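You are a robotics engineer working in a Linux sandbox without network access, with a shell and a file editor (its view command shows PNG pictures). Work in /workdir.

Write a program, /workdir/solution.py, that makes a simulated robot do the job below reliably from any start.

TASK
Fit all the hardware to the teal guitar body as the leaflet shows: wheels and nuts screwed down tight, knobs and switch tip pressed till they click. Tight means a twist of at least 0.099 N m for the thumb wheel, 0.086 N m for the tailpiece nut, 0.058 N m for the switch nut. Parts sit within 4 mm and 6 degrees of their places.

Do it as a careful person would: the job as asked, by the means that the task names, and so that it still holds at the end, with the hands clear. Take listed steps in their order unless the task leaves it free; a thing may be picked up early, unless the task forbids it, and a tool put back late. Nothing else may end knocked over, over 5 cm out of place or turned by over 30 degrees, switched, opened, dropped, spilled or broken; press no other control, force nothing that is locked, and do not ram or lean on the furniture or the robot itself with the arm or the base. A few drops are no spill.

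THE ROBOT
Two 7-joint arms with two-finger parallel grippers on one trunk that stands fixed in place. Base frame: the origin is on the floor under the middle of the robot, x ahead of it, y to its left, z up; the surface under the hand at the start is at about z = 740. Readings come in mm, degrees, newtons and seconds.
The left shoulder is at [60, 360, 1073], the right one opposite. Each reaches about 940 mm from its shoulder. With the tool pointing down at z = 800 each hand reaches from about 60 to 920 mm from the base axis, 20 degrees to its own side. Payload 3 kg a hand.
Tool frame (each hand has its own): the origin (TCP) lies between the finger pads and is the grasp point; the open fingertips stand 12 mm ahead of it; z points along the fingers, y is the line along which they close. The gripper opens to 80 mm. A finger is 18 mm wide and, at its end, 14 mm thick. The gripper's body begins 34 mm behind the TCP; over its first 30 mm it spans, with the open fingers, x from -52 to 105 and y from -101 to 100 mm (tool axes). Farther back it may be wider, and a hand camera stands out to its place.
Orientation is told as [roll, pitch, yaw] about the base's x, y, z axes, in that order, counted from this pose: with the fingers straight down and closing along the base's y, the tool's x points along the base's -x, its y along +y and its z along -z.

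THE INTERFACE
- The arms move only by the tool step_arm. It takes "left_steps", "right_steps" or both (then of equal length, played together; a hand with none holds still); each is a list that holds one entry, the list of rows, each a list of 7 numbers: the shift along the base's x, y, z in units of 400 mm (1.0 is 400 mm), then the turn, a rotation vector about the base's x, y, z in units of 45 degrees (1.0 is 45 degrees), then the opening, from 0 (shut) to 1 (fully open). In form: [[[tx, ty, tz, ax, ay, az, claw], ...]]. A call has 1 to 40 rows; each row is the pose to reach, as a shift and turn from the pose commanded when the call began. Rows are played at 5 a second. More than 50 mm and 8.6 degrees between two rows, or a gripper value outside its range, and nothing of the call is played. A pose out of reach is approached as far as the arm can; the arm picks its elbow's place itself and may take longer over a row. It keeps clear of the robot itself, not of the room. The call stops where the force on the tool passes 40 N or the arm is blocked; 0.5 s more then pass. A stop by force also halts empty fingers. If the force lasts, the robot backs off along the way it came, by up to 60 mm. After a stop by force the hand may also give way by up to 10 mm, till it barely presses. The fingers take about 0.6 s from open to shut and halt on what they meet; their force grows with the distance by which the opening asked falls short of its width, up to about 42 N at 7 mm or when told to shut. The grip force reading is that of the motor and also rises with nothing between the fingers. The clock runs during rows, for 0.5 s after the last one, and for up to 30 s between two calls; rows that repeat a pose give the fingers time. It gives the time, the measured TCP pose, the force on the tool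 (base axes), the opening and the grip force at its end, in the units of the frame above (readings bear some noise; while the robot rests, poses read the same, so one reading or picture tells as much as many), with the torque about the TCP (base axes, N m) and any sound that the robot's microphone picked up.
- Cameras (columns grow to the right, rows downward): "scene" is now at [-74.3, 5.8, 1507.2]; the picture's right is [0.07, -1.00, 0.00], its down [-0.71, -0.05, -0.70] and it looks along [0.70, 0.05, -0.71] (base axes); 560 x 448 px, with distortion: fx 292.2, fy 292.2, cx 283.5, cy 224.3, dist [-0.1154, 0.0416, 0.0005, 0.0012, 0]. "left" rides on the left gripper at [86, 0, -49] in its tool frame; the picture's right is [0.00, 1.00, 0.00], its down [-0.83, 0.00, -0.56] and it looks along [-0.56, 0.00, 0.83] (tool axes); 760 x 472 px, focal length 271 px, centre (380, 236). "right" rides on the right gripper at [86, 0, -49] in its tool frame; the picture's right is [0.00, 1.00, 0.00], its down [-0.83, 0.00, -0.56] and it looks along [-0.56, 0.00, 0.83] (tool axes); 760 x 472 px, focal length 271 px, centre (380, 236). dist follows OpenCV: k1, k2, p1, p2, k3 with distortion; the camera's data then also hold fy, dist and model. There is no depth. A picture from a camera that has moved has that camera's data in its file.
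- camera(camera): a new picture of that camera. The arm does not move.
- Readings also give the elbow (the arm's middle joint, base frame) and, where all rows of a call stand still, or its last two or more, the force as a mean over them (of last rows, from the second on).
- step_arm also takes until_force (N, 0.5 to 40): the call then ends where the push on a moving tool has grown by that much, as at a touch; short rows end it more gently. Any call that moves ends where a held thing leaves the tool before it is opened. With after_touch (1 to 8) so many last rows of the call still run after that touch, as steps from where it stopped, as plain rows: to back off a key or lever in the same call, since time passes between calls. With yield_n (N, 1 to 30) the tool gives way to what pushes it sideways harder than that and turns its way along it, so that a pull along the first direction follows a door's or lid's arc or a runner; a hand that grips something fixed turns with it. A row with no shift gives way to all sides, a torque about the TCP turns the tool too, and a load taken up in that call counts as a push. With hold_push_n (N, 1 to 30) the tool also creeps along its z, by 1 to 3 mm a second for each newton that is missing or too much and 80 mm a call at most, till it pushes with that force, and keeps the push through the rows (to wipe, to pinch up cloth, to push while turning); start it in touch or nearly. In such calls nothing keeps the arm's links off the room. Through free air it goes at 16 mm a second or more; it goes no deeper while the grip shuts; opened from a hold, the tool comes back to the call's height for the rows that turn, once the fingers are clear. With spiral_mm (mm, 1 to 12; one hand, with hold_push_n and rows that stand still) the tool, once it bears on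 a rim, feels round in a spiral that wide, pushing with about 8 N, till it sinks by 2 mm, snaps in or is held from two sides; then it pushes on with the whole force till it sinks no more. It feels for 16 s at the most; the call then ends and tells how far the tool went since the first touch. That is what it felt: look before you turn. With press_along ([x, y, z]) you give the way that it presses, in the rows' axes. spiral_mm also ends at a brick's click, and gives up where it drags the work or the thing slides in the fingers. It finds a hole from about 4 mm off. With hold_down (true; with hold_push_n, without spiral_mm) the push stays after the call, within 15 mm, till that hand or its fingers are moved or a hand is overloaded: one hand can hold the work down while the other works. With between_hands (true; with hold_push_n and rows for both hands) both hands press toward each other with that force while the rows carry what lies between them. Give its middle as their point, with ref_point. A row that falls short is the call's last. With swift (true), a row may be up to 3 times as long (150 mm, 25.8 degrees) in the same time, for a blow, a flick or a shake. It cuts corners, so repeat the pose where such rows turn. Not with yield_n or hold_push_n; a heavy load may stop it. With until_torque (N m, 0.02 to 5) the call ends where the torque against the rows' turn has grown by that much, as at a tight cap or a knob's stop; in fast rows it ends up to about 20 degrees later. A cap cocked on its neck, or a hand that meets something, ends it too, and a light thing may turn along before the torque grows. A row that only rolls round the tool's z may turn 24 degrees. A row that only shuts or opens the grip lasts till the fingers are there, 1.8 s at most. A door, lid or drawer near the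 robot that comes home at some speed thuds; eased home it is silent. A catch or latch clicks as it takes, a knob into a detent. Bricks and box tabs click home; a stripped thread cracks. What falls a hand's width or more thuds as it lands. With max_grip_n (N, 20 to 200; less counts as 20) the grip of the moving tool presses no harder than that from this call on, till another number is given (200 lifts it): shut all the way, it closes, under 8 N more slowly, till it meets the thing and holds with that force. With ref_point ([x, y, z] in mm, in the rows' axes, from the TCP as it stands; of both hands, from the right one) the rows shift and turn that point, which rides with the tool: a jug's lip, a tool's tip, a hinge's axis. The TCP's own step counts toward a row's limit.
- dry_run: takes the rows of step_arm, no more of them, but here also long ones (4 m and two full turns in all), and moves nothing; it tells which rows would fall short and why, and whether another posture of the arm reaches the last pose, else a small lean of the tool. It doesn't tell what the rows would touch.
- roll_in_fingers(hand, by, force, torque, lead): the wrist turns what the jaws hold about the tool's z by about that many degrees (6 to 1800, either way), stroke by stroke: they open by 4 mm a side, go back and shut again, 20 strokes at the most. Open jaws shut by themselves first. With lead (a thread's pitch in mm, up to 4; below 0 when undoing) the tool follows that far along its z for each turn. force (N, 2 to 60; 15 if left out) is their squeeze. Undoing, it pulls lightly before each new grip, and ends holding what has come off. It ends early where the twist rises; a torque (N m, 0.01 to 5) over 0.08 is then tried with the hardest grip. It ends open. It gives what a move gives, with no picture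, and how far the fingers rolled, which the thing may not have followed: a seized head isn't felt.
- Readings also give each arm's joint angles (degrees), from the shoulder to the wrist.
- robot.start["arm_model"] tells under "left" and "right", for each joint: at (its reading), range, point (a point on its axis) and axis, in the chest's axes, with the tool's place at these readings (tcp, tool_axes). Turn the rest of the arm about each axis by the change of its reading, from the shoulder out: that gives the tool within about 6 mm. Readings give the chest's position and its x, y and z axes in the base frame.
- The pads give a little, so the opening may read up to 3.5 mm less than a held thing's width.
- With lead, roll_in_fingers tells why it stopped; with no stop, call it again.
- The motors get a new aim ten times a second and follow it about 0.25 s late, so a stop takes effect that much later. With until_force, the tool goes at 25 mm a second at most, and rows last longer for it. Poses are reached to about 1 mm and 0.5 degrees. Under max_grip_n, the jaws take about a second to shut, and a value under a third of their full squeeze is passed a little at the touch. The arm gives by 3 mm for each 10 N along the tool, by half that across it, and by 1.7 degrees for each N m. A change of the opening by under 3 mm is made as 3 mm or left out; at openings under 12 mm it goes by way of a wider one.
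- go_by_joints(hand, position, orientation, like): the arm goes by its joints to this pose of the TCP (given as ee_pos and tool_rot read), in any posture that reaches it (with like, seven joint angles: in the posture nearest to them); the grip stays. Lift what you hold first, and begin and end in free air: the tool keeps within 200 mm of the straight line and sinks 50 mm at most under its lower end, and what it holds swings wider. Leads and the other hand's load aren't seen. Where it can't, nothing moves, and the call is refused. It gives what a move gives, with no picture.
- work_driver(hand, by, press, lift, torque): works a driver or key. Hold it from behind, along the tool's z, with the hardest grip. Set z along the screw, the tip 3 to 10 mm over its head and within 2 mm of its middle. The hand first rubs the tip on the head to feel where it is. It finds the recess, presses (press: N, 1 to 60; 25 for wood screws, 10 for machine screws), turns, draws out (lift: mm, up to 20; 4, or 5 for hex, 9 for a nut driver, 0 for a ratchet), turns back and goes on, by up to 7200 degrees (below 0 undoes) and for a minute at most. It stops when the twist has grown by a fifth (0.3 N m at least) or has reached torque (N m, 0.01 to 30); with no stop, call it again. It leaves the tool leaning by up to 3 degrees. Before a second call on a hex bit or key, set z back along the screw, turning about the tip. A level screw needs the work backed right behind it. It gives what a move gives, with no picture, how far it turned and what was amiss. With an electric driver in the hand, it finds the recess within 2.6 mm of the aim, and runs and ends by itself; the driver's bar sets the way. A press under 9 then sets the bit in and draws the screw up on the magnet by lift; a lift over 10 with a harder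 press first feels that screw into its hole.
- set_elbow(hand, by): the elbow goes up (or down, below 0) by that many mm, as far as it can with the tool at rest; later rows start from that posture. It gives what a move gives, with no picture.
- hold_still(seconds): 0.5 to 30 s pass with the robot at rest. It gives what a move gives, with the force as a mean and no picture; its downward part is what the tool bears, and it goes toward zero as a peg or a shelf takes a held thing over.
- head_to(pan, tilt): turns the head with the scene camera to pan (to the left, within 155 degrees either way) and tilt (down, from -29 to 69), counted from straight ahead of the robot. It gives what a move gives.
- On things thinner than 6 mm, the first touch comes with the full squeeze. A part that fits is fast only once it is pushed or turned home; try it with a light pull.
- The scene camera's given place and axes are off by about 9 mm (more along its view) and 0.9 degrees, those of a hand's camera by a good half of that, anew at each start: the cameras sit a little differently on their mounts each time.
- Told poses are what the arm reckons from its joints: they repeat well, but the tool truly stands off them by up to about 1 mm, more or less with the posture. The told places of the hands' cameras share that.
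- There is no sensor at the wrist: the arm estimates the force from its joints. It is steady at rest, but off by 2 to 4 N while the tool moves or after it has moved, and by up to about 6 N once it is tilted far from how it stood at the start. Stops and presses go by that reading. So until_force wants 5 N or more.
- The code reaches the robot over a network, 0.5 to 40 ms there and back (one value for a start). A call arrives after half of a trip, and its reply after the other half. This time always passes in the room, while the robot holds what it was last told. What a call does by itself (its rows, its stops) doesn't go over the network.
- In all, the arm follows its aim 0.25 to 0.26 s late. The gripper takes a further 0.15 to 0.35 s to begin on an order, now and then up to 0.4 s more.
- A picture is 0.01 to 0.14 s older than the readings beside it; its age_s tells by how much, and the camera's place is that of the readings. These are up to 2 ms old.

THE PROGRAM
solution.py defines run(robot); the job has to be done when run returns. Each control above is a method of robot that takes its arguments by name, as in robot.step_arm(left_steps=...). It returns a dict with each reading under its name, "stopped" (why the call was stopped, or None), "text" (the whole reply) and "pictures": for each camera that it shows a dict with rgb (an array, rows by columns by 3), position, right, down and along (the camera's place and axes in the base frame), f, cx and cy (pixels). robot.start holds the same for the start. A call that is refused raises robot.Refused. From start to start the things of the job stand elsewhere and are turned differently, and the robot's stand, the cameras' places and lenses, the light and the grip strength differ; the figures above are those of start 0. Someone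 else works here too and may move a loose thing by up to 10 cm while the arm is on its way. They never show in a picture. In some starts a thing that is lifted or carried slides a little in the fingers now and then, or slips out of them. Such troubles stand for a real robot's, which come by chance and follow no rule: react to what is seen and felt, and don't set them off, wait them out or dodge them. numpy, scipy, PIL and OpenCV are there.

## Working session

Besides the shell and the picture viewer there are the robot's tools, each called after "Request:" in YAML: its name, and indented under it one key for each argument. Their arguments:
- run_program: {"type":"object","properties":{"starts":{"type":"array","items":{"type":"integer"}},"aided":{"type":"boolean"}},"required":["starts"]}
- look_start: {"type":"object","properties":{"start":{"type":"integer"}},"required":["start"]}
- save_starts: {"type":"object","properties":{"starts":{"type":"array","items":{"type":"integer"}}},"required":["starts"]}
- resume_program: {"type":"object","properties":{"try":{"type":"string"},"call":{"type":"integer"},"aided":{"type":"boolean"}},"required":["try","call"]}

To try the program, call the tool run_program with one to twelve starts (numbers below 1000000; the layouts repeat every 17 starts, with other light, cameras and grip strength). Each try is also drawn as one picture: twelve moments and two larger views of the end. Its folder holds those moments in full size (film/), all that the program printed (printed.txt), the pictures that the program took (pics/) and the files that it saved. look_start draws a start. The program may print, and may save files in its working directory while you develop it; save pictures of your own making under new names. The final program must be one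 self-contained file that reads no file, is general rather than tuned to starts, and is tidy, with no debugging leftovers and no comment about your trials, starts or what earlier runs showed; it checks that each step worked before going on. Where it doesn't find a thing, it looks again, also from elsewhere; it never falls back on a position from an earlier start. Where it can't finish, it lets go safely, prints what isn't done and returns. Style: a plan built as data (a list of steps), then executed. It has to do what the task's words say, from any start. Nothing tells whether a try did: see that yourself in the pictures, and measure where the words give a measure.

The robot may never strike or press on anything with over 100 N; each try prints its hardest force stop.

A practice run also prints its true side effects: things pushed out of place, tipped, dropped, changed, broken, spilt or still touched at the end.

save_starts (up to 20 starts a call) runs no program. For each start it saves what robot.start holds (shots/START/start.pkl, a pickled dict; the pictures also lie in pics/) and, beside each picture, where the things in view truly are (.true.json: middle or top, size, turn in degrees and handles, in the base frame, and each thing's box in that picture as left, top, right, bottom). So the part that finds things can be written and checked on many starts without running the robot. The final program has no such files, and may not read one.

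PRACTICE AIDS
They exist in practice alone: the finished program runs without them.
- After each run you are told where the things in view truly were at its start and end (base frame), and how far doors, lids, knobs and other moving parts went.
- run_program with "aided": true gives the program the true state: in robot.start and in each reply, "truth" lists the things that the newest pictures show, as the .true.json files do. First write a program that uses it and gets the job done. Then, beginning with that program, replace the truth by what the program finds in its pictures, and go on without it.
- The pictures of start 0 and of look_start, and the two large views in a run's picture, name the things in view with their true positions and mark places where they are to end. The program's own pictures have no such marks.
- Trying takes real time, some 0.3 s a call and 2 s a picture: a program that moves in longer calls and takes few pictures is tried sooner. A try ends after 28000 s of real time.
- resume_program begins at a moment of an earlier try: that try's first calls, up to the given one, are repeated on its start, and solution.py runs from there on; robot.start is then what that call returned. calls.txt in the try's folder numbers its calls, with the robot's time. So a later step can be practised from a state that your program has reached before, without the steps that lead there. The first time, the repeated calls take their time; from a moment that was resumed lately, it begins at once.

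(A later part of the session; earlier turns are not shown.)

```bash
cd /workdir; cat build.sh; cat debug.py; tail -20 solution.py; cat lg.sh; cat ed.py
```

```text
#!/bin/bash
cd /workdir; cat src/*.py > main.py; cat main.py debug.py > solution.py


# ---- development only ----
import json as _json, time as _time
np.set_printoptions(precision=1, suppress=True, linewidth=250)
SUBSETS = {}
_PLAN = list(PLAN)
_S = {'t0': _time.time(), 't': 0.0, 'n': 0, 'log': None}
def note(*a):
    if _S['log'] is None: _S['log'] = open('log.txt', 'w')
    _S['log'].write(f"[{_S['t']:.0f} #{_S['n']} r{_time.time() - _S['t0']:.0f}] " + ' '.join(f'{x:.2f}' if isinstance(x, float) else str(x) for x in a) + '\n'); _S['log'].flush()
class _Robot:
    def __init__(s, r): s.r = r; s.start = r.start; s.Refused = r.Refused
    def __getattr__(s, name):
        def call(**kw):
            out = getattr(s.r, name)(**kw); _S['n'] += 1; _S['t'] = out.get('t', _S['t'])
            extra = [l for l in out['text'].split('\n') if l.startswith(('heard', 'stopped')) or ('short' in l and name != 'dry_run') or 'first touch' in l]
            if extra: note('   >', name, ' / '.join(extra)[:170])
            for side in ('left', 'right'): _S[side] = out.get(side + '_joint angles', _S.get(side, 0))
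            if out.get('truth'): _S['truth'] = out['truth']
            return out
        return call
_look = Arm.look
def _look2(self):
    import pickle
    v = _look(self); k = _S['k'] = _S.get('k', 0) + 1; job = _S['job']; b = job.bench.body
    cv2.imwrite(f'v{k:03d}.png', np.asarray(v.picture['rgb'])[..., ::-1])
    pickle.dump(dict(pic={a: x for a, x in v.picture.items() if a != 'rgb'}, aim=self.aim, gap=self.gap, mount=self.mount, side=self.side, truth=_S.get('truth'),
                     held=self.held and (self.held.kind.name, self.held.frame), body=b and b.frame, done=[_PLAN.index(st) for st in _PLAN if st not in job.to_do]), open(f'v{k:03d}.pkl', 'wb'))
    note('look', k, self.side, self.aim, np.round(_S.get(self.side, 0)).astype(int))
    return v
Arm.look = _look2
_init = Job.__init__
def _init2(self, robot): _init(self, robot); _S['job'] = self; self.to_do = list(_PLAN)
Job.__init__ = _init2
_print = print
def print(*a): _print(f"[{_S['t']:.0f}]", *a); note('PRINT', *a)
_run = run
def run(robot):
    import os, re
    global TRIES
    t0 = _time.time(); note('cwd', os.getcwd())
    m = re.search(r'start(\d+)', os.getcwd())
    if m and int(m[1]) in SUBSETS: PLAN[:] = [PLAN[i] for i in SUBSETS[int(m[1])]]; TRIES = 2
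    try: _run(_Robot(robot))
    except Exception:
        import traceback; print(traceback.format_exc()[-900:])
    note('real', _time.time() - t0)
RESUME = None
def _table(job): return [*KINDS, *_PLAN, job.robot, *job.arms]
def _save(job):
    import pickle
    class P(pickle.Pickler):
        def persistent_id(s, o): return next((i for i, t in enumerate(_table(job)) if t is o), None)
    b = job.bench
    def flat(parts): return [(p.kind, p.frame, p.tilt, p.score) for p in parts]
    def solids(S): return [(s.size, s.frame) for s in S]
    with open(f"state{_S['n']:04d}.pkl", 'wb') as f:
        P(f).dump(dict(frame=b.body.frame, front=b.front, sides=b.sides, upset=job.upset, fixtures=solids(b.fixtures), leaflet=solids([b.leaflet]), stands=solids(b.stand), loose=flat(b.loose),
                       mounts=[a.mount for a in job.arms], to_do=job.to_do, arm=job.arm, done=list(b.body.parts)))
def _load(job):
    import pickle
    class U(pickle.Unpickler):
        def persistent_load(s, i): return _table(job)[i]
    d = U(open(RESUME, 'rb')).load(); b = job.bench
    b.body = Body(d['frame']); b.front = d["front"]; b.sides = d["sides"]; job.upset = d["upset"]; b.fixtures = [Solid(*s) for s in d['fixtures']]; b.leaflet = Solid(*d['leaflet'][0]); b.stand = [Solid(*s) for s in d['stands']]
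    b.loose = [Part(*p) for p in d['loose']]; job.to_do = d['to_do']; job.arm = d['arm']; PLAN[:] = d['to_do']
    for a, m in zip(job.arms, d['mounts']): a.mount = m
    for st in d['done']: b.body.parts[st] = st.kind.solid.placed(st.frame(st.seat))
_survey, _carry = Job.survey, Job.carry_out
Job.survey = lambda self: _load(self) if RESUME else _survey(self)
def _carry2(self, step): _save(self); _carry(self, step)
Job.carry_out = _carry2
FLIPS = {}
class _Flipped(Exception): pass
def _flip(job, step, tilt):
    """Test harness: lays a part on its side / upside down by regrasps, then forgets that."""
    b = job.bench; part = job.find(step.kind, iter(())); job.upset.add(step.kind); b.exchange(part, part.reversed); at = [part.middle]
    def find(kind, searches=None):
        part = min((p for p in b.loose if p.kind is kind), key=lambda p: apart(p.middle, at[0]))
        if part.tilt == 180 - tilt: raise _Flipped
        return part
    def put_down(arm, aim): at[0] = aim[:3]; Job.put_down(job, arm, aim)
    def as_known(part):
        return part.reversed if any(k.kind is part.kind and apart(k.middle, part.middle) < 22 and k.frame[:3, 2] @ part.frame[:3, 2] < -0.5 for k in b.loose) else part
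    job.find, job.put_down, job.which_way_up, b.as_known = find, put_down, lambda p: p, as_known
    try: job.pick_up(step)
    except _Flipped: pass
    del job.find, job.put_down, job.which_way_up, b.as_known
    b.loose = [p for p in b.loose if apart(p.middle, at[0]) > 30]; note('FLIPPED', step.kind.name, tilt); job.look_round(at[0])
def _carry3(self, step):
    import os, re
    global TRIES
    tilt = FLIPS.get((int(re.search(r'start(\d+)', os.getcwd())[1]), _PLAN.index(step))) if FLIPS else None
    if tilt: TRIES = 4; _flip(self, step, tilt)
    _carry2(self, step)
Job.carry_out = _carry3

DROPS = {}
_play = Arm.play
def _play2(self, rows, **o):
    """Test harness: lets go of the part in mid-carry, as a slip would."""
    if self.held and _S.get('drop') and _S.get('carrying') and len(rows) > 3:
        n = max(1, int(_S.pop('drop') * (len(rows) - 1)))
        st = [[*map(float, r), 0.0] for r in rows[:n]] + [[*map(float, r), min(1, (self.gap + 10) / 80)] for r in (list(rows) + [rows[-1]] * 4)[n:n + 4]]
        self.read(self.robot.step_arm(**{f'{self.side}_steps': [st]})); note('DROPPED', self.held.kind.name, self.aim); rows = np.zeros((4, 6))
    return _play(self, rows, **o)
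Arm.play = _play2
_set_in = Job.set_in
def _set_in2(self, arm, step):
    _S['carrying'] = True
    try: _set_in(self, arm, step)
    finally: _S['carrying'] = False
Job.set_in = _set_in2
def _carry4(self, step):
    import os, re
    global TRIES
    k, i = int(re.search(r'start(\d+)', os.getcwd())[1]), _PLAN.index(step)
    if i not in DROPS.get(k, ()): return _carry3(self, step)
    _S['drop'] = np.random.default_rng(100 * k + i).uniform(0.3, 1); TRIES = 6
    try: _carry3(self, step)
    except Trouble as e: print('FAILED', e); self.let_go()
    TRIES = 8
Job.carry_out = _carry4
        self.read(self.robot.step_arm(**{f'{self.side}_steps': [st]})); note('DROPPED', self.held.kind.name, self.aim); rows = np.zeros((4, 6))
    return _play(self, rows, **o)
Arm.play = _play2
_set_in = Job.set_in
def _set_in2(self, arm, step):
    _S['carrying'] = True
    try: _set_in(self, arm, step)
    finally: _S['carrying'] = False
Job.set_in = _set_in2
def _carry4(self, step):
    import os, re
    global TRIES
    k, i = int(re.search(r'start(\d+)', os.getcwd())[1]), _PLAN.index(step)
    if i not in DROPS.get(k, ()): return _carry3(self, step)
    _S['drop'] = np.random.default_rng(100 * k + i).uniform(0.3, 1); TRIES = 6
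    try: _carry3(self, step)
    except Trouble as e: print('FAILED', e); self.let_go()
    TRIES = 8
Job.carry_out = _carry4
DROPS = {35:[0,4,9,12], 36:[3,5,7,14], 37:[0,2,11,16], 38:[3,6,12,13], 39:[1,7,10,15], 40:[4,8,11,14], 41:[0,5,6,12], 42:[2,3,11,13], 43:[4,7,10,16], 44:[1,9,12,15], 45:[3,5,8,11], 46:[0,6,13,16]}
#!/bin/bash
# lg.sh run t0 t1 [width]
awk -v a=$2 -v b=$3 '{t=substr($1,2)+0} t>=a&&t<=b' runs/$1/log.txt | grep -v "\] stock" | sed 's/ r[0-9]*\]/]/; s/; the commanded pose.*//; s/  */ /g' | cut -c1-${4:-170}
def sub(path, old, new, count=1):
    path='/workdir/src/'+[f for f in __import__('os').listdir('/workdir/src') if f.startswith(path)][0]
    s=open(path).read(); assert old in s, (path, old); open(path,'w').write(s.replace(old,new,count))
def between(path, a, b, new):
    path='/workdir/src/'+[f for f in __import__('os').listdir('/workdir/src') if f.startswith(path)][0]
    s=open(path).read(); i=s.index(a); j=s.index(b,i) if b else len(s); open(path,'w').write(s[:i]+new+s[j:])
```

```bash
cd /workdir; ls -la src src_028 src_027; cat src/*.py | diff - main.py && echo main_same; ls runs/028_start35 runs/027_start29 runs/026_start17 runs/010_* | head -80; du -sh runs; df -h .
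```

```text
src:
total 132
drwxr-xr-x  2 agent agent  4096 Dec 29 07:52 .
drwxr-xr-x 13 agent agent  4096 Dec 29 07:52 ..
-rw-r--r--  1 agent agent   395 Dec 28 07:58 00_head.py
-rw-r--r--  1 agent agent  8522 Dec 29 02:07 10_geometry.py
-rw-r--r--  1 agent agent  9295 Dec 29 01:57 20_model.py
-rw-r--r--  1 agent agent  7213 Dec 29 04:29 30_view.py
-rw-r--r--  1 agent agent  9664 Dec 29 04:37 40_find.py
-rw-r--r--  1 agent agent 12202 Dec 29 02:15 45_parts.py
-rw-r--r--  1 agent agent  2432 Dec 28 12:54 47_room.py
-rw-r--r--  1 agent agent  7127 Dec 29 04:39 50_arm.py
-rw-r--r--  1 agent agent 18063 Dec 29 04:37 60_bench.py
-rw-r--r--  1 agent agent 29563 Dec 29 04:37 70_job.py

src_027:
total 132
drwxr-xr-x  2 agent agent  4096 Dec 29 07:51 .
drwxr-xr-x 13 agent agent  4096 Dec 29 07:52 ..
-rw-r--r--  1 agent agent   395 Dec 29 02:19 00_head.py
-rw-r--r--  1 agent agent  8522 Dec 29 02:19 10_geometry.py
-rw-r--r--  1 agent agent  9295 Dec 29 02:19 20_model.py
-rw-r--r--  1 agent agent  7202 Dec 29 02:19 30_view.py
-rw-r--r--  1 agent agent  9625 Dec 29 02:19 40_find.py
-rw-r--r--  1 agent agent 12202 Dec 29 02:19 45_parts.py
-rw-r--r--  1 agent agent  2432 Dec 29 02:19 47_room.py
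-rw-r--r--  1 agent agent  7081 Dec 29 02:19 50_arm.py
-rw-r--r--  1 agent agent 17986 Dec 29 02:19 60_bench.py
-rw-r--r--  1 agent agent 29163 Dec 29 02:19 70_job.py

src_028:
total 8
drwxr-xr-x  2 agent agent 4096 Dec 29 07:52 .
drwxr-xr-x 13 agent agent 4096 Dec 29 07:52 ..
main_same
runs/010_start0:
AL.pkl
AR.pkl
BL.pkl
BR.pkl
C0L.pkl
C0R.pkl
C1L.pkl
C1R.pkl
S.pkl
calls.txt
film.png
printed.txt
solution.py

runs/010_start1:
AL.pkl
AR.pkl
BL.pkl
BR.pkl
C0L.pkl
C0R.pkl
C1L.pkl
C1R.pkl
S.pkl
calls.txt
film.png
printed.txt
solution.py

runs/010_start5:
AL.pkl
AR.pkl
BL.pkl
BR.pkl
C0L.pkl
C0R.pkl
C1L.pkl
C1R.pkl
S.pkl
calls.txt
film.png
printed.txt
solution.py

runs/010_start8:
AL.pkl
AR.pkl
BL.pkl
BR.pkl
C0L.pkl
C0R.pkl
C1L.pkl
C1R.pkl
S.pkl
calls.txt
film.png
printed.txt
solution.py

runs/026_start17:
calls.txt
film.png
log.txt
printed.txt
solution.py
state0052.pkl
state0075.pkl
state0157.pkl
state0242.pkl
state0264.pkl
state0341.pkl
state0418.pkl
state0579.pkl
state0600.pkl
state0621.pkl
state0642.pkl
state0665.pkl
state0762.pkl
state0837.pkl
3.8G	runs
Filesystem      Size  Used Avail Use% Mounted on
/dev/vda        252G  5.3G   76G   7% /
```

```bash
cd /workdir; cat src/00_head.py src/10_geometry.py src/20_model.py
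```

```text
"""Fits the hardware to the guitar body as the leaflet shows.

Lengths are in mm, angles in degrees, forces in N and twists in N m.
"""
import contextlib
import copy
import functools
import itertools
from dataclasses import dataclass, field, replace

import cv2
import numpy as np
from scipy import ndimage
from scipy.interpolate import CubicSpline
from scipy.spatial.transform import Rotation

# ---------------------------------------------------------------------------------------------
# Poses and solids
# ---------------------------------------------------------------------------------------------


def pose(at=(0, 0, 0), yaw=0.0, pitch=0.0):
    """The 4 x 4 pose at a point, pitched about y and then turned about z."""
    cy, sy = np.cos(np.radians(yaw)), np.sin(np.radians(yaw))
    cp, sp = np.cos(np.radians(pitch)), np.sin(np.radians(pitch))
    return np.array([[cy * cp, -sy, cy * sp, at[0]], [sy * cp, cy, sy * sp, at[1]],
                     [-sp, 0, cp, at[2]], [0, 0, 0, 1.0]])


def nudge(step):
    """The pose of a shift and a rotation vector."""
    result = pose(step[:3])
    result[:3, :3] = Rotation.from_rotvec(step[3:6], degrees=True).as_matrix()
    return result


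def tool_pose(aim):
    """The tool's pose at an aim (x, y, z, yaw, pitch). A positive pitch raises the camera's side."""
    return pose(aim[:3], *aim[3:]) * (-1, 1, -1, 1)


def aim_of(tool):
    return np.r_[tool[:3, 3], heading(tool), np.degrees(np.arctan2(tool[2, 0], -tool[2, 2]))]


def between(aims, stride, swing):
    """The stations after the first aim, at most a stride and a swing apart, along straight legs."""
    stations = []
    for a, b in zip(aims, aims[1:]):
        count = int(max(np.linalg.norm((b - a)[:3]) / stride, np.linalg.norm((b - a)[3:]) / swing)) + 1
        stations += list(np.linspace(a, b, count + 1)[1:])
    return stations


def carry(frame, points):
    """Points given in a frame, told in its parent."""
    return np.asarray(points, float) @ frame[:3, :3].T + frame[:3, 3]


def within(frame, points):
    """Points given in a frame's parent, told in the frame."""
    return (np.asarray(points, float) - frame[:3, 3]) @ frame[:3, :3]


def heading(frame):
    return np.degrees(np.arctan2(-frame[0, 1], frame[1, 1]))


def wrap(angle, period=360.0):
    return (angle + period / 2) % period - period / 2


def apart(a, b):
    """The level distance between two points."""
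    return float(np.hypot(a[0] - b[0], a[1] - b[1]))


def line(a, b, spacing=3.0):
    """Points along a straight edge, and its direction at each."""
    a, b = np.asarray(a, float), np.asarray(b, float)
    length = np.linalg.norm(b - a)
    count = max(2, round(length / spacing))
    share = (np.arange(count)[:, None] + 0.5) / count
    return np.hstack([a + (b - a) * share, np.tile((b - a) / length, (count, 1))])


def circle(x, y, z, radius):
    turn = np.linspace(0, 2 * np.pi, max(10, round(2.6 * radius)), endpoint=False)
    cos, sin = np.cos(turn), np.sin(turn)
    return np.c_[x + radius * cos, y + radius * sin, z + 0 * cos, -sin, cos, 0 * cos]


def rectangle(x, y, z, length, width, spacing=3.0):
    corners = [(x + a * length / 2, y + b * width / 2, z) for a, b in ((-1, -1), (1, -1), (1, 1), (-1, 1))]
    return np.vstack([line(corners[i - 1], corners[i], spacing) for i in range(4)])


def loop(corners, spacing=2.5):
    """Points evenly spread round a closed polygon, and its direction at each."""
    sides = np.roll(corners, -1, axis=0) - corners
    lengths = np.linalg.norm(sides, axis=1)
    starts = np.cumsum(lengths) - lengths
    stations = np.arange(spacing / 2, lengths.sum(), spacing)
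    side = np.searchsorted(starts, stations, side='right') - 1
    ways = sides[side] / lengths[side, None]
    return np.hstack([corners[side] + ways * (stations - starts[side])[:, None], ways])


def moved(frame, edges):
    """Edge points (place and direction) given in a frame, told in its parent."""
    return np.hstack([carry(frame, edges[:, :3]), edges[:, 3:] @ frame[:3, :3].T])


class Solid:
    """A box (size along x, y and z) or a drum (diameter, height) that stands on its frame.

    From the height `shoulder` up it narrows, by `inset` all round. Marks are edges on its top.
    A box may have a `window` (size along x and y) right through it.
    """

    def __init__(self, size, frame=None, shoulder=0.0, inset=0.0, marks=(), window=None):
        self.size, self.shoulder, self.inset, self.window = size, shoulder, inset, window
        self.marks = [rectangle(0, 0, size[-1], *window)] if window else marks
        self.frame = np.eye(4) if frame is None else frame
        self.round, self.height = len(size) == 2, size[-1]
        self.half = np.array([size[0], size[-2], size[-1]]) / 2

    def placed(self, frame):
        result = copy.copy(self)
        result.frame = frame @ self.frame
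        return result

    def rim(self, z, inset=0.0):
        x, y = self.half[:2] - inset
        return circle(0, 0, z, x) if self.round else rectangle(0, 0, z, 2 * x, 2 * y)

    def corners(self):
        turn = np.linspace(0, 2 * np.pi, 32, endpoint=False)
        unit = np.c_[np.cos(turn), np.sin(turn)] if self.round else np.array([(1, 1), (1, -1), (-1, 1), (-1, -1)])
        return np.vstack([np.c_[unit * (self.half[:2] - inset), np.full(len(unit), z)]
                          for z, inset in ((0, 0), (self.shoulder, 0), (self.height, self.inset))])

    def edges(self, eye):
        """The edges seen from the eye: the outline, the creases within it and the marks."""
        eye = within(self.frame, eye)
        sight = (0, 0, self.half[2]) - eye
        sight /= np.linalg.norm(sight)
        corners = self.corners()
        flat = (corners - eye) / ((corners - eye) @ sight)[:, None] @ np.linalg.svd(sight[None])[2][1:].T
        hull = corners[cv2.convexHull(flat.astype(np.float32), returnPoints=False)[:, 0]]
        creases, marks = np.zeros((2, 0, 6))
        for z, inset, seen, extra in ((0, 0, eye[2] < 0, ()), (self.height, self.inset, eye[2] > self.height, self.marks)):
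            if seen:
                rim = self.rim(z, inset)
                creases = rim[rim[:, 4] * (eye[0] - rim[:, 0]) > rim[:, 3] * (eye[1] - rim[:, 1])]
                marks = np.vstack([marks, *extra])
        return [moved(self.frame, edges) for edges in (loop(hull), creases, marks)]

    def hides(self, points, eye, margin=-0.3):
        """Which of the points lie behind or within the solid, grown by the margin."""
        start = within(self.frame, points) - [0, 0, self.half[2]]
        way = within(self.frame, eye) - [0, 0, self.half[2]] - start
        way = np.where(np.abs(way) < 1e-9, 1e-9, way)
        half = self.half + margin
        ends = np.sort([(-half - start) / way, (half - start) / way], axis=0)
        enter, leave = np.maximum(ends[0].max(1), 0), np.minimum(ends[1].min(1), 1)
        hidden = enter < leave
        if self.round:
            nearest = np.clip(-(start * way)[:, :2].sum(1) / (way[:, :2] ** 2).sum(1), enter, leave)
            hidden &= np.linalg.norm((start + nearest[:, None] * way)[:, :2], axis=1) < half[0]
        return hidden

    def distance(self, points, filled=False):
        """How far the points are from the solid, as it is or with its window filled; negative within it."""
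        local = np.abs(within(self.frame, points) - [0, 0, self.half[2]])
        if self.round:
            return outside_by(np.c_[np.hypot(local[:, 0], local[:, 1]), local[:, 2]] - self.half[1:])
        if self.window and not filled:
            return np.maximum(outside_by(local - self.half), -outside_by(local[:, :2] - np.divide(self.window, 2)))
        return outside_by(local - self.half)

    def core(self):
        """Points just within its outer edges."""
        return np.vstack([self.rim(z, 2)[:, :3] for z in (0.1 * self.height, 0.9 * self.height)])

    def surface(self, spacing):
        """Points spread over its faces."""
        axes = [np.linspace(-half, half, int(2 * half / spacing) + 2) for half in self.half]
        points = np.stack(np.meshgrid(*axes), -1).reshape(-1, 3)
        points = points[np.isclose(np.abs(points), self.half).any(1)]
        if self.round:
            points[:, :2] *= (np.abs(points[:, :2]).max(1) / (np.hypot(*points[:, :2].T) + 1e-9))[:, None]
        return carry(self.frame, points + (0, 0, self.half[2]))


def outside_by(beyond):
    """The signed distances of points that lie by these amounts beyond faces at right angles."""
    return np.linalg.norm(np.maximum(beyond, 0), axis=1) + np.minimum(beyond.max(1), 0)


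def span(x, y, z):
    """The box between the given bounds."""
    return Solid((abs(x[1] - x[0]), abs(y[1] - y[0]), abs(z[1] - z[0])), pose((np.mean(x), np.mean(y), min(z))))


def unhidden(edges, eye, solids, margin=-0.3):
    for solid in solids:
        edges = edges[~solid.hides(edges[:, :3], eye, margin)]
    return edges


# ---------------------------------------------------------------------------------------------
# The robot's hand, the body and the hardware
# ---------------------------------------------------------------------------------------------

TABLE, BODY_TOP = 740.0, 782.0
HAND_CAMERA = np.array([[0, -0.8273, -0.5618, 86], [1, 0, 0, 0], [0, -0.5618, 0.8273, -49], [0, 0, 0, 1]])
MOUNT_SPREAD = (3, 3, 3, 0.5, 0.5, 0.5)
EDGE_STRENGTH = 0.4
FINGERTIP, FINGER_WIDTH = 12.2, 18.0
PALM = [span((-23, 23), (-101, 101), (-95, -37)), span((-52, -23), (-18, 18), (-88, -45)),
        span((23, 85), (-8, 8), (-88, -58)), span((-12, 12), (-12, 12), (-25, 0)).placed(HAND_CAMERA),
        span((-28, 28), (-95, 95), (-160, -95)), Solid((92, 188), pose((0, 0, -292)))]


def finger_solids(gap, tip=10.0):
    return [span((-9, 9), (side * (gap / 2 + inner), side * (gap / 2 + outer)), z) for side in (1, -1)
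            for inner, outer, z in ((0, 14, (-6, tip)), (8, 22, (-16, -6)), (0, 26, (-40, -16)))]


@functools.lru_cache(maxsize=None)
def hand_points(gap):
    """Points spread over the hand, in the tool's frame."""
    return np.vstack([solid.surface(6) for solid in finger_solids(gap, FINGERTIP)]
                     + [solid.surface(10) for solid in PALM])


def fingers_below(pitch):
    """How far the fingers reach below the TCP."""
    return FINGERTIP * np.cos(np.radians(pitch)) + FINGER_WIDTH / 2 * abs(np.sin(np.radians(pitch)))


def pad_edges(gap):
    """The edges of the dark finger pads that the hand's camera sees, in the tool's frame."""
    lines = (((8.8, 9.35, 7), (8.8, 9.35, -4)), ((8.8, 2, 9.45), (8.8, 13, 9.45)),
             ((8.8, 1.5, -5.7), (8.8, 7.5, -5.7)), ((-8.8, 1.5, -5.7), (-8.8, 7, -5.7)),
             ((6, 8.1, -6), (-6, 8.1, -6)))
    return np.vstack([line(*[(x, side * (gap / 2 + y), z) for x, y, z in ends], spacing=1.5)
                      for side in (1, -1) for ends in lines])


# The body's frame lies on its top face, in the middle of the bridge cavity, with x toward the neck.
POSTS, STUDS, SWITCH = ((-55, 37), (-55, -37)), ((-107, 41), (-107, -41)), (125, 86)
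INNER_SHAFTS, OUTER_SHAFTS = ((-33, -96), (-111, -88)), ((-76.6, -124.7), (-151, -100))
CONTOUR = np.array([
    (179.5, 28.5), (175.0, 50.0), (180.5, 73.2), (192.8, 87.8), (196.6, 98.7), (187.4, 114.2),
    (161.0, 119.0), (124.8, 118.7), (92.5, 109.8), (63.0, 103.3), (33.2, 108.9), (-6.7, 124.8),
    (-47.0, 139.1), (-87.0, 147.3), (-126.8, 140.4), (-155.5, 124.5), (-175.2, 90.4), (-184.9, 50.2),
    (-187.8, 0.0), (-184.8, -50.1), (-175.4, -90.4), (-156.2, -126.4), (-127.1, -143.2), (-87.0, -149.8),
    (-47.0, -141.2), (-7.2, -126.4), (32.9, -109.8), (63.0, -102.6), (92.6, -109.0), (129.0, -114.3),
    (156.8, -109.7), (170.3, -94.1), (161.5, -73.8), (157.5, -58.0), (165.9, -42.7), (175.5, -27.7)])
RECESSES = np.vstack([rectangle(0, 0, 0, 40, 72), rectangle(82, 0, 0, 40, 72), line((125, -25, 0), (125, 25, 0)),
                      line((125, 27, 0), (170, 27, 0)), line((125, -27, 0), (170, -27, 0))])
POCKETS = [span((-20, 20), (-36, 36), (-16, 40)), span((62, 102), (-36, 36), (-16, 40)), span((125, 209), (-27, 27), (-16, 40))]
BULK = [span(x, y, (TABLE - BODY_TOP, -1.5)) for x, y in (
    ((-180, -20), (-120, 115)), ((20, 62), (-36, 36)), ((102, 125), (-36, 36)), ((-20, 160), (36, 105)), ((-20, 160), (-105, -36)))]
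FITTINGS = [Solid(size, pose((*at, 0))) for places, sizes in (
    (POSTS, ((12, 2.5), (5, 26))), (STUDS, ((16, 2.5), (8, 24))), ((SWITCH,), ((12, 11), (3.6, 28))),
    (INNER_SHAFTS + OUTER_SHAFTS, ((12, 2.5), (5.7, 14)))) for at in places for size in sizes]


def smooth_contour():
    run_length = np.r_[0, np.cumsum(np.linalg.norm(np.diff(CONTOUR, axis=0), axis=1))]
    spline, stations = CubicSpline(run_length, np.c_[CONTOUR, np.full(len(CONTOUR), -1.6)]), np.arange(0, run_length[-1], 7)
    return np.hstack([spline(stations), spline(stations, 1)])


OUTLINE = smooth_contour()
OFF_OUTLINE = np.array([[-cv2.pointPolygonTest(OUTLINE[:, :2].astype(np.float32), (x, y), True)
                         for y in range(-300, 301, 4)] for x in range(-300, 301, 4)])

# The leaflet's frame lies on the table under the middle of its lower edge. It leans back by 30 degrees.
LEAFLET_FACE = pose((0, 0, 6), pitch=30)
LEAFLET_EDGES = moved(LEAFLET_FACE, np.vstack(
    [line((0, -202, z), (0, 202, z), 12) for z in (0, 96, 183, 271, 297)]
    + [line((0, y, z), (0, y, 271), 8) for y, z in ((-210, 0), (-101, 96), (0, 8), (101, 96), (210, 0))]))

# The ways a colour may look, as bounds on log ratios to the surroundings. Gold tops may glare white.
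COLOURS = {
    'black': [{'darkest': (-9, -0.45), 'warmth': (-9, 0.15)}],
    'gold': [{'warmth': (0.3, 9), 'redness': (-9, 0.25)},
             {'top': (0.25, 9), 'darkest': (-0.45, 9), 'top warmth': (-9, 0.05)}],
    'cream': [{'top': (0.12, 9), 'warmth': (-9, 0.27)}],
    'chrome': [{'top': (-0.45, 9), 'warmth': (-9, 0.17)}],
    'orange': [{'redness': (0.38, 9)}]}


@dataclass(frozen=True, eq=False)
class Kind:
    """A kind of part. Its frame lies in the middle of its underside, with y along its length.

    `hold` is the TCP's height over its underside, `stand` the height of the stand that it may
    lie on, and `tilt` the way it is laid out: upright (0), on its side (90) or upside down (180).
    `spots` (x, y, z, radius) are a blind hole or poles, which tell its top from its underside.
    """
    name: str
    solid: Solid
    colour: str
    hold: float = 13.0
    stand: float = 0.0
    tilt: int = 0
    spots: tuple = ()

    @property
    def long(self):
        """Whether it is too long to go between the fingers lengthwise."""
        return self.solid.size[-2] > 72

    @property
    def may_tip(self):
        """Whether it can come to lie on its side, and be righted from there."""
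        return not self.long and self.solid.height > 4

    def extent(self, tilt):
        """Its size along x, y and z when it is tipped about y."""
        return 2 * self.solid.half[::-1 if tilt == 90 else 1]

    def rest(self, tilt):
        """Its frame when it is tipped about y, in the level frame under its middle."""
        return pose((0, 0, self.extent(tilt)[2] / 2), pitch=tilt) @ pose((0, 0, -self.solid.height / 2))

    def lying(self, tilt, at=(0, 0, 0), yaw=0.0):
        return Part(self, pose(at, yaw) @ self.rest(tilt), tilt)


def pierced(size, radius, places=((0, 0),), **shape):
    return Solid(size, marks=[circle(x, y, size[-1], radius) for x, y in places], **shape)


POLES = list(itertools.product((-9, 9), np.linspace(-25, 25, 6)))
POLE_SPOTS = tuple((x, y, 30, 2.4) for x, y in POLES)
KNOB = Solid((24.5, 16), shoulder=7, inset=1.1)
TAILPIECE = Kind('tailpiece', pierced((17.8, 103.7, 11.8), 4.75, ((0, -41), (0, 41))), 'gold')
BRIDGE = Kind('bridge', pierced((14, 91.7, 9.5), 3.2, ((0, -37), (0, 37))), 'gold')
BLACK_PICKUP = Kind('black pickup', pierced((37.3, 69.3, 30), 2.4, POLES, shoulder=29, inset=0.8), 'black', 31,
                    spots=POLE_SPOTS)
GOLD_PICKUP = Kind('gold pickup', Solid((37.3, 69.3, 30), shoulder=29, inset=0.8), 'gold', 31, spots=POLE_SPOTS)
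PICKUP_RING = Kind('pickup ring', Solid((49.3, 89.3, 8), window=(40, 72)), 'cream', 14.5)
WHEEL = Kind('thumb wheel', pierced((21.6, 8), 2.8), 'gold')
TAILPIECE_NUT = Kind('tailpiece nut', pierced((21.6, 10.7), 4.3), 'black')
SWITCH_RING = Kind('switch ring', pierced((36, 2), 6.55), 'cream', 8, stand=18)
SWITCH_NUT = Kind('switch nut', pierced((20, 8), 6.2), 'chrome')
SWITCH_TIP = Kind('switch tip', Solid((12, 18), shoulder=14.5, inset=2), 'orange', tilt=90, spots=((0, 0, 0, 2.1),))
CREAM_KNOB = Kind('cream knob', KNOB, 'cream', 16, spots=((0, 0, 0, 3.1),))
BLACK_KNOB = Kind('black knob', KNOB, 'black', 16, spots=((0, 0, 0, 3.1),))
KINDS = (TAILPIECE, BRIDGE, BLACK_PICKUP, GOLD_PICKUP, PICKUP_RING, WHEEL, TAILPIECE_NUT, SWITCH_RING,
         SWITCH_NUT, SWITCH_TIP, CREAM_KNOB, BLACK_KNOB)


@dataclass(frozen=True, eq=False)
class Step:
    """Puts a part at its place on the body, and screws or presses it home if that is asked.

    The heights are of the part's underside over the body's top: where it meets what it goes
    over or into (`entry`), where it comes to rest by itself (`start`) and where it is home (`seat`).
    """
    kind: Kind
    place: tuple
    entry: float
    start: float
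    seat: float
    finish: str = 'rest'
    lead: float = 0.0
    tight: float = 0.0

    def frame(self, height, yaw=0.0):
        return pose((*self.place, height), yaw)


PLAN = [
    Step(TAILPIECE, (-107, 0), 24, 3, 3),
    *(Step(WHEEL, post, 26, 7.4, 2.5, 'screw', lead=0.8, tight=0.099) for post in POSTS),
    Step(BRIDGE, (-55, 0), 26, 10.5, 10.5),
    *(Step(TAILPIECE_NUT, stud, 24, 22.2, 14.7, 'screw', lead=1.25, tight=0.086) for stud in STUDS),
    Step(BLACK_PICKUP, (0, 0), 0, -16, -16),
    Step(GOLD_PICKUP, (82, 0), 0, -16, -16),
    Step(PICKUP_RING, (0, 0), 14, 0, 0),
    Step(PICKUP_RING, (82, 0), 14, 0, 0),
    Step(SWITCH_RING, SWITCH, 11, 0, 0),
    Step(SWITCH_NUT, SWITCH, 11, 8, 2, 'screw', lead=1.0, tight=0.058),
    Step(SWITCH_TIP, SWITCH, 28, 23.5, 16.5, 'press'),
    *(Step(CREAM_KNOB, shaft, 15, 4.5, 3, 'press') for shaft in INNER_SHAFTS),
    *(Step(BLACK_KNOB, shaft, 15, 4.5, 3, 'press') for shaft in OUTER_SHAFTS)]
```

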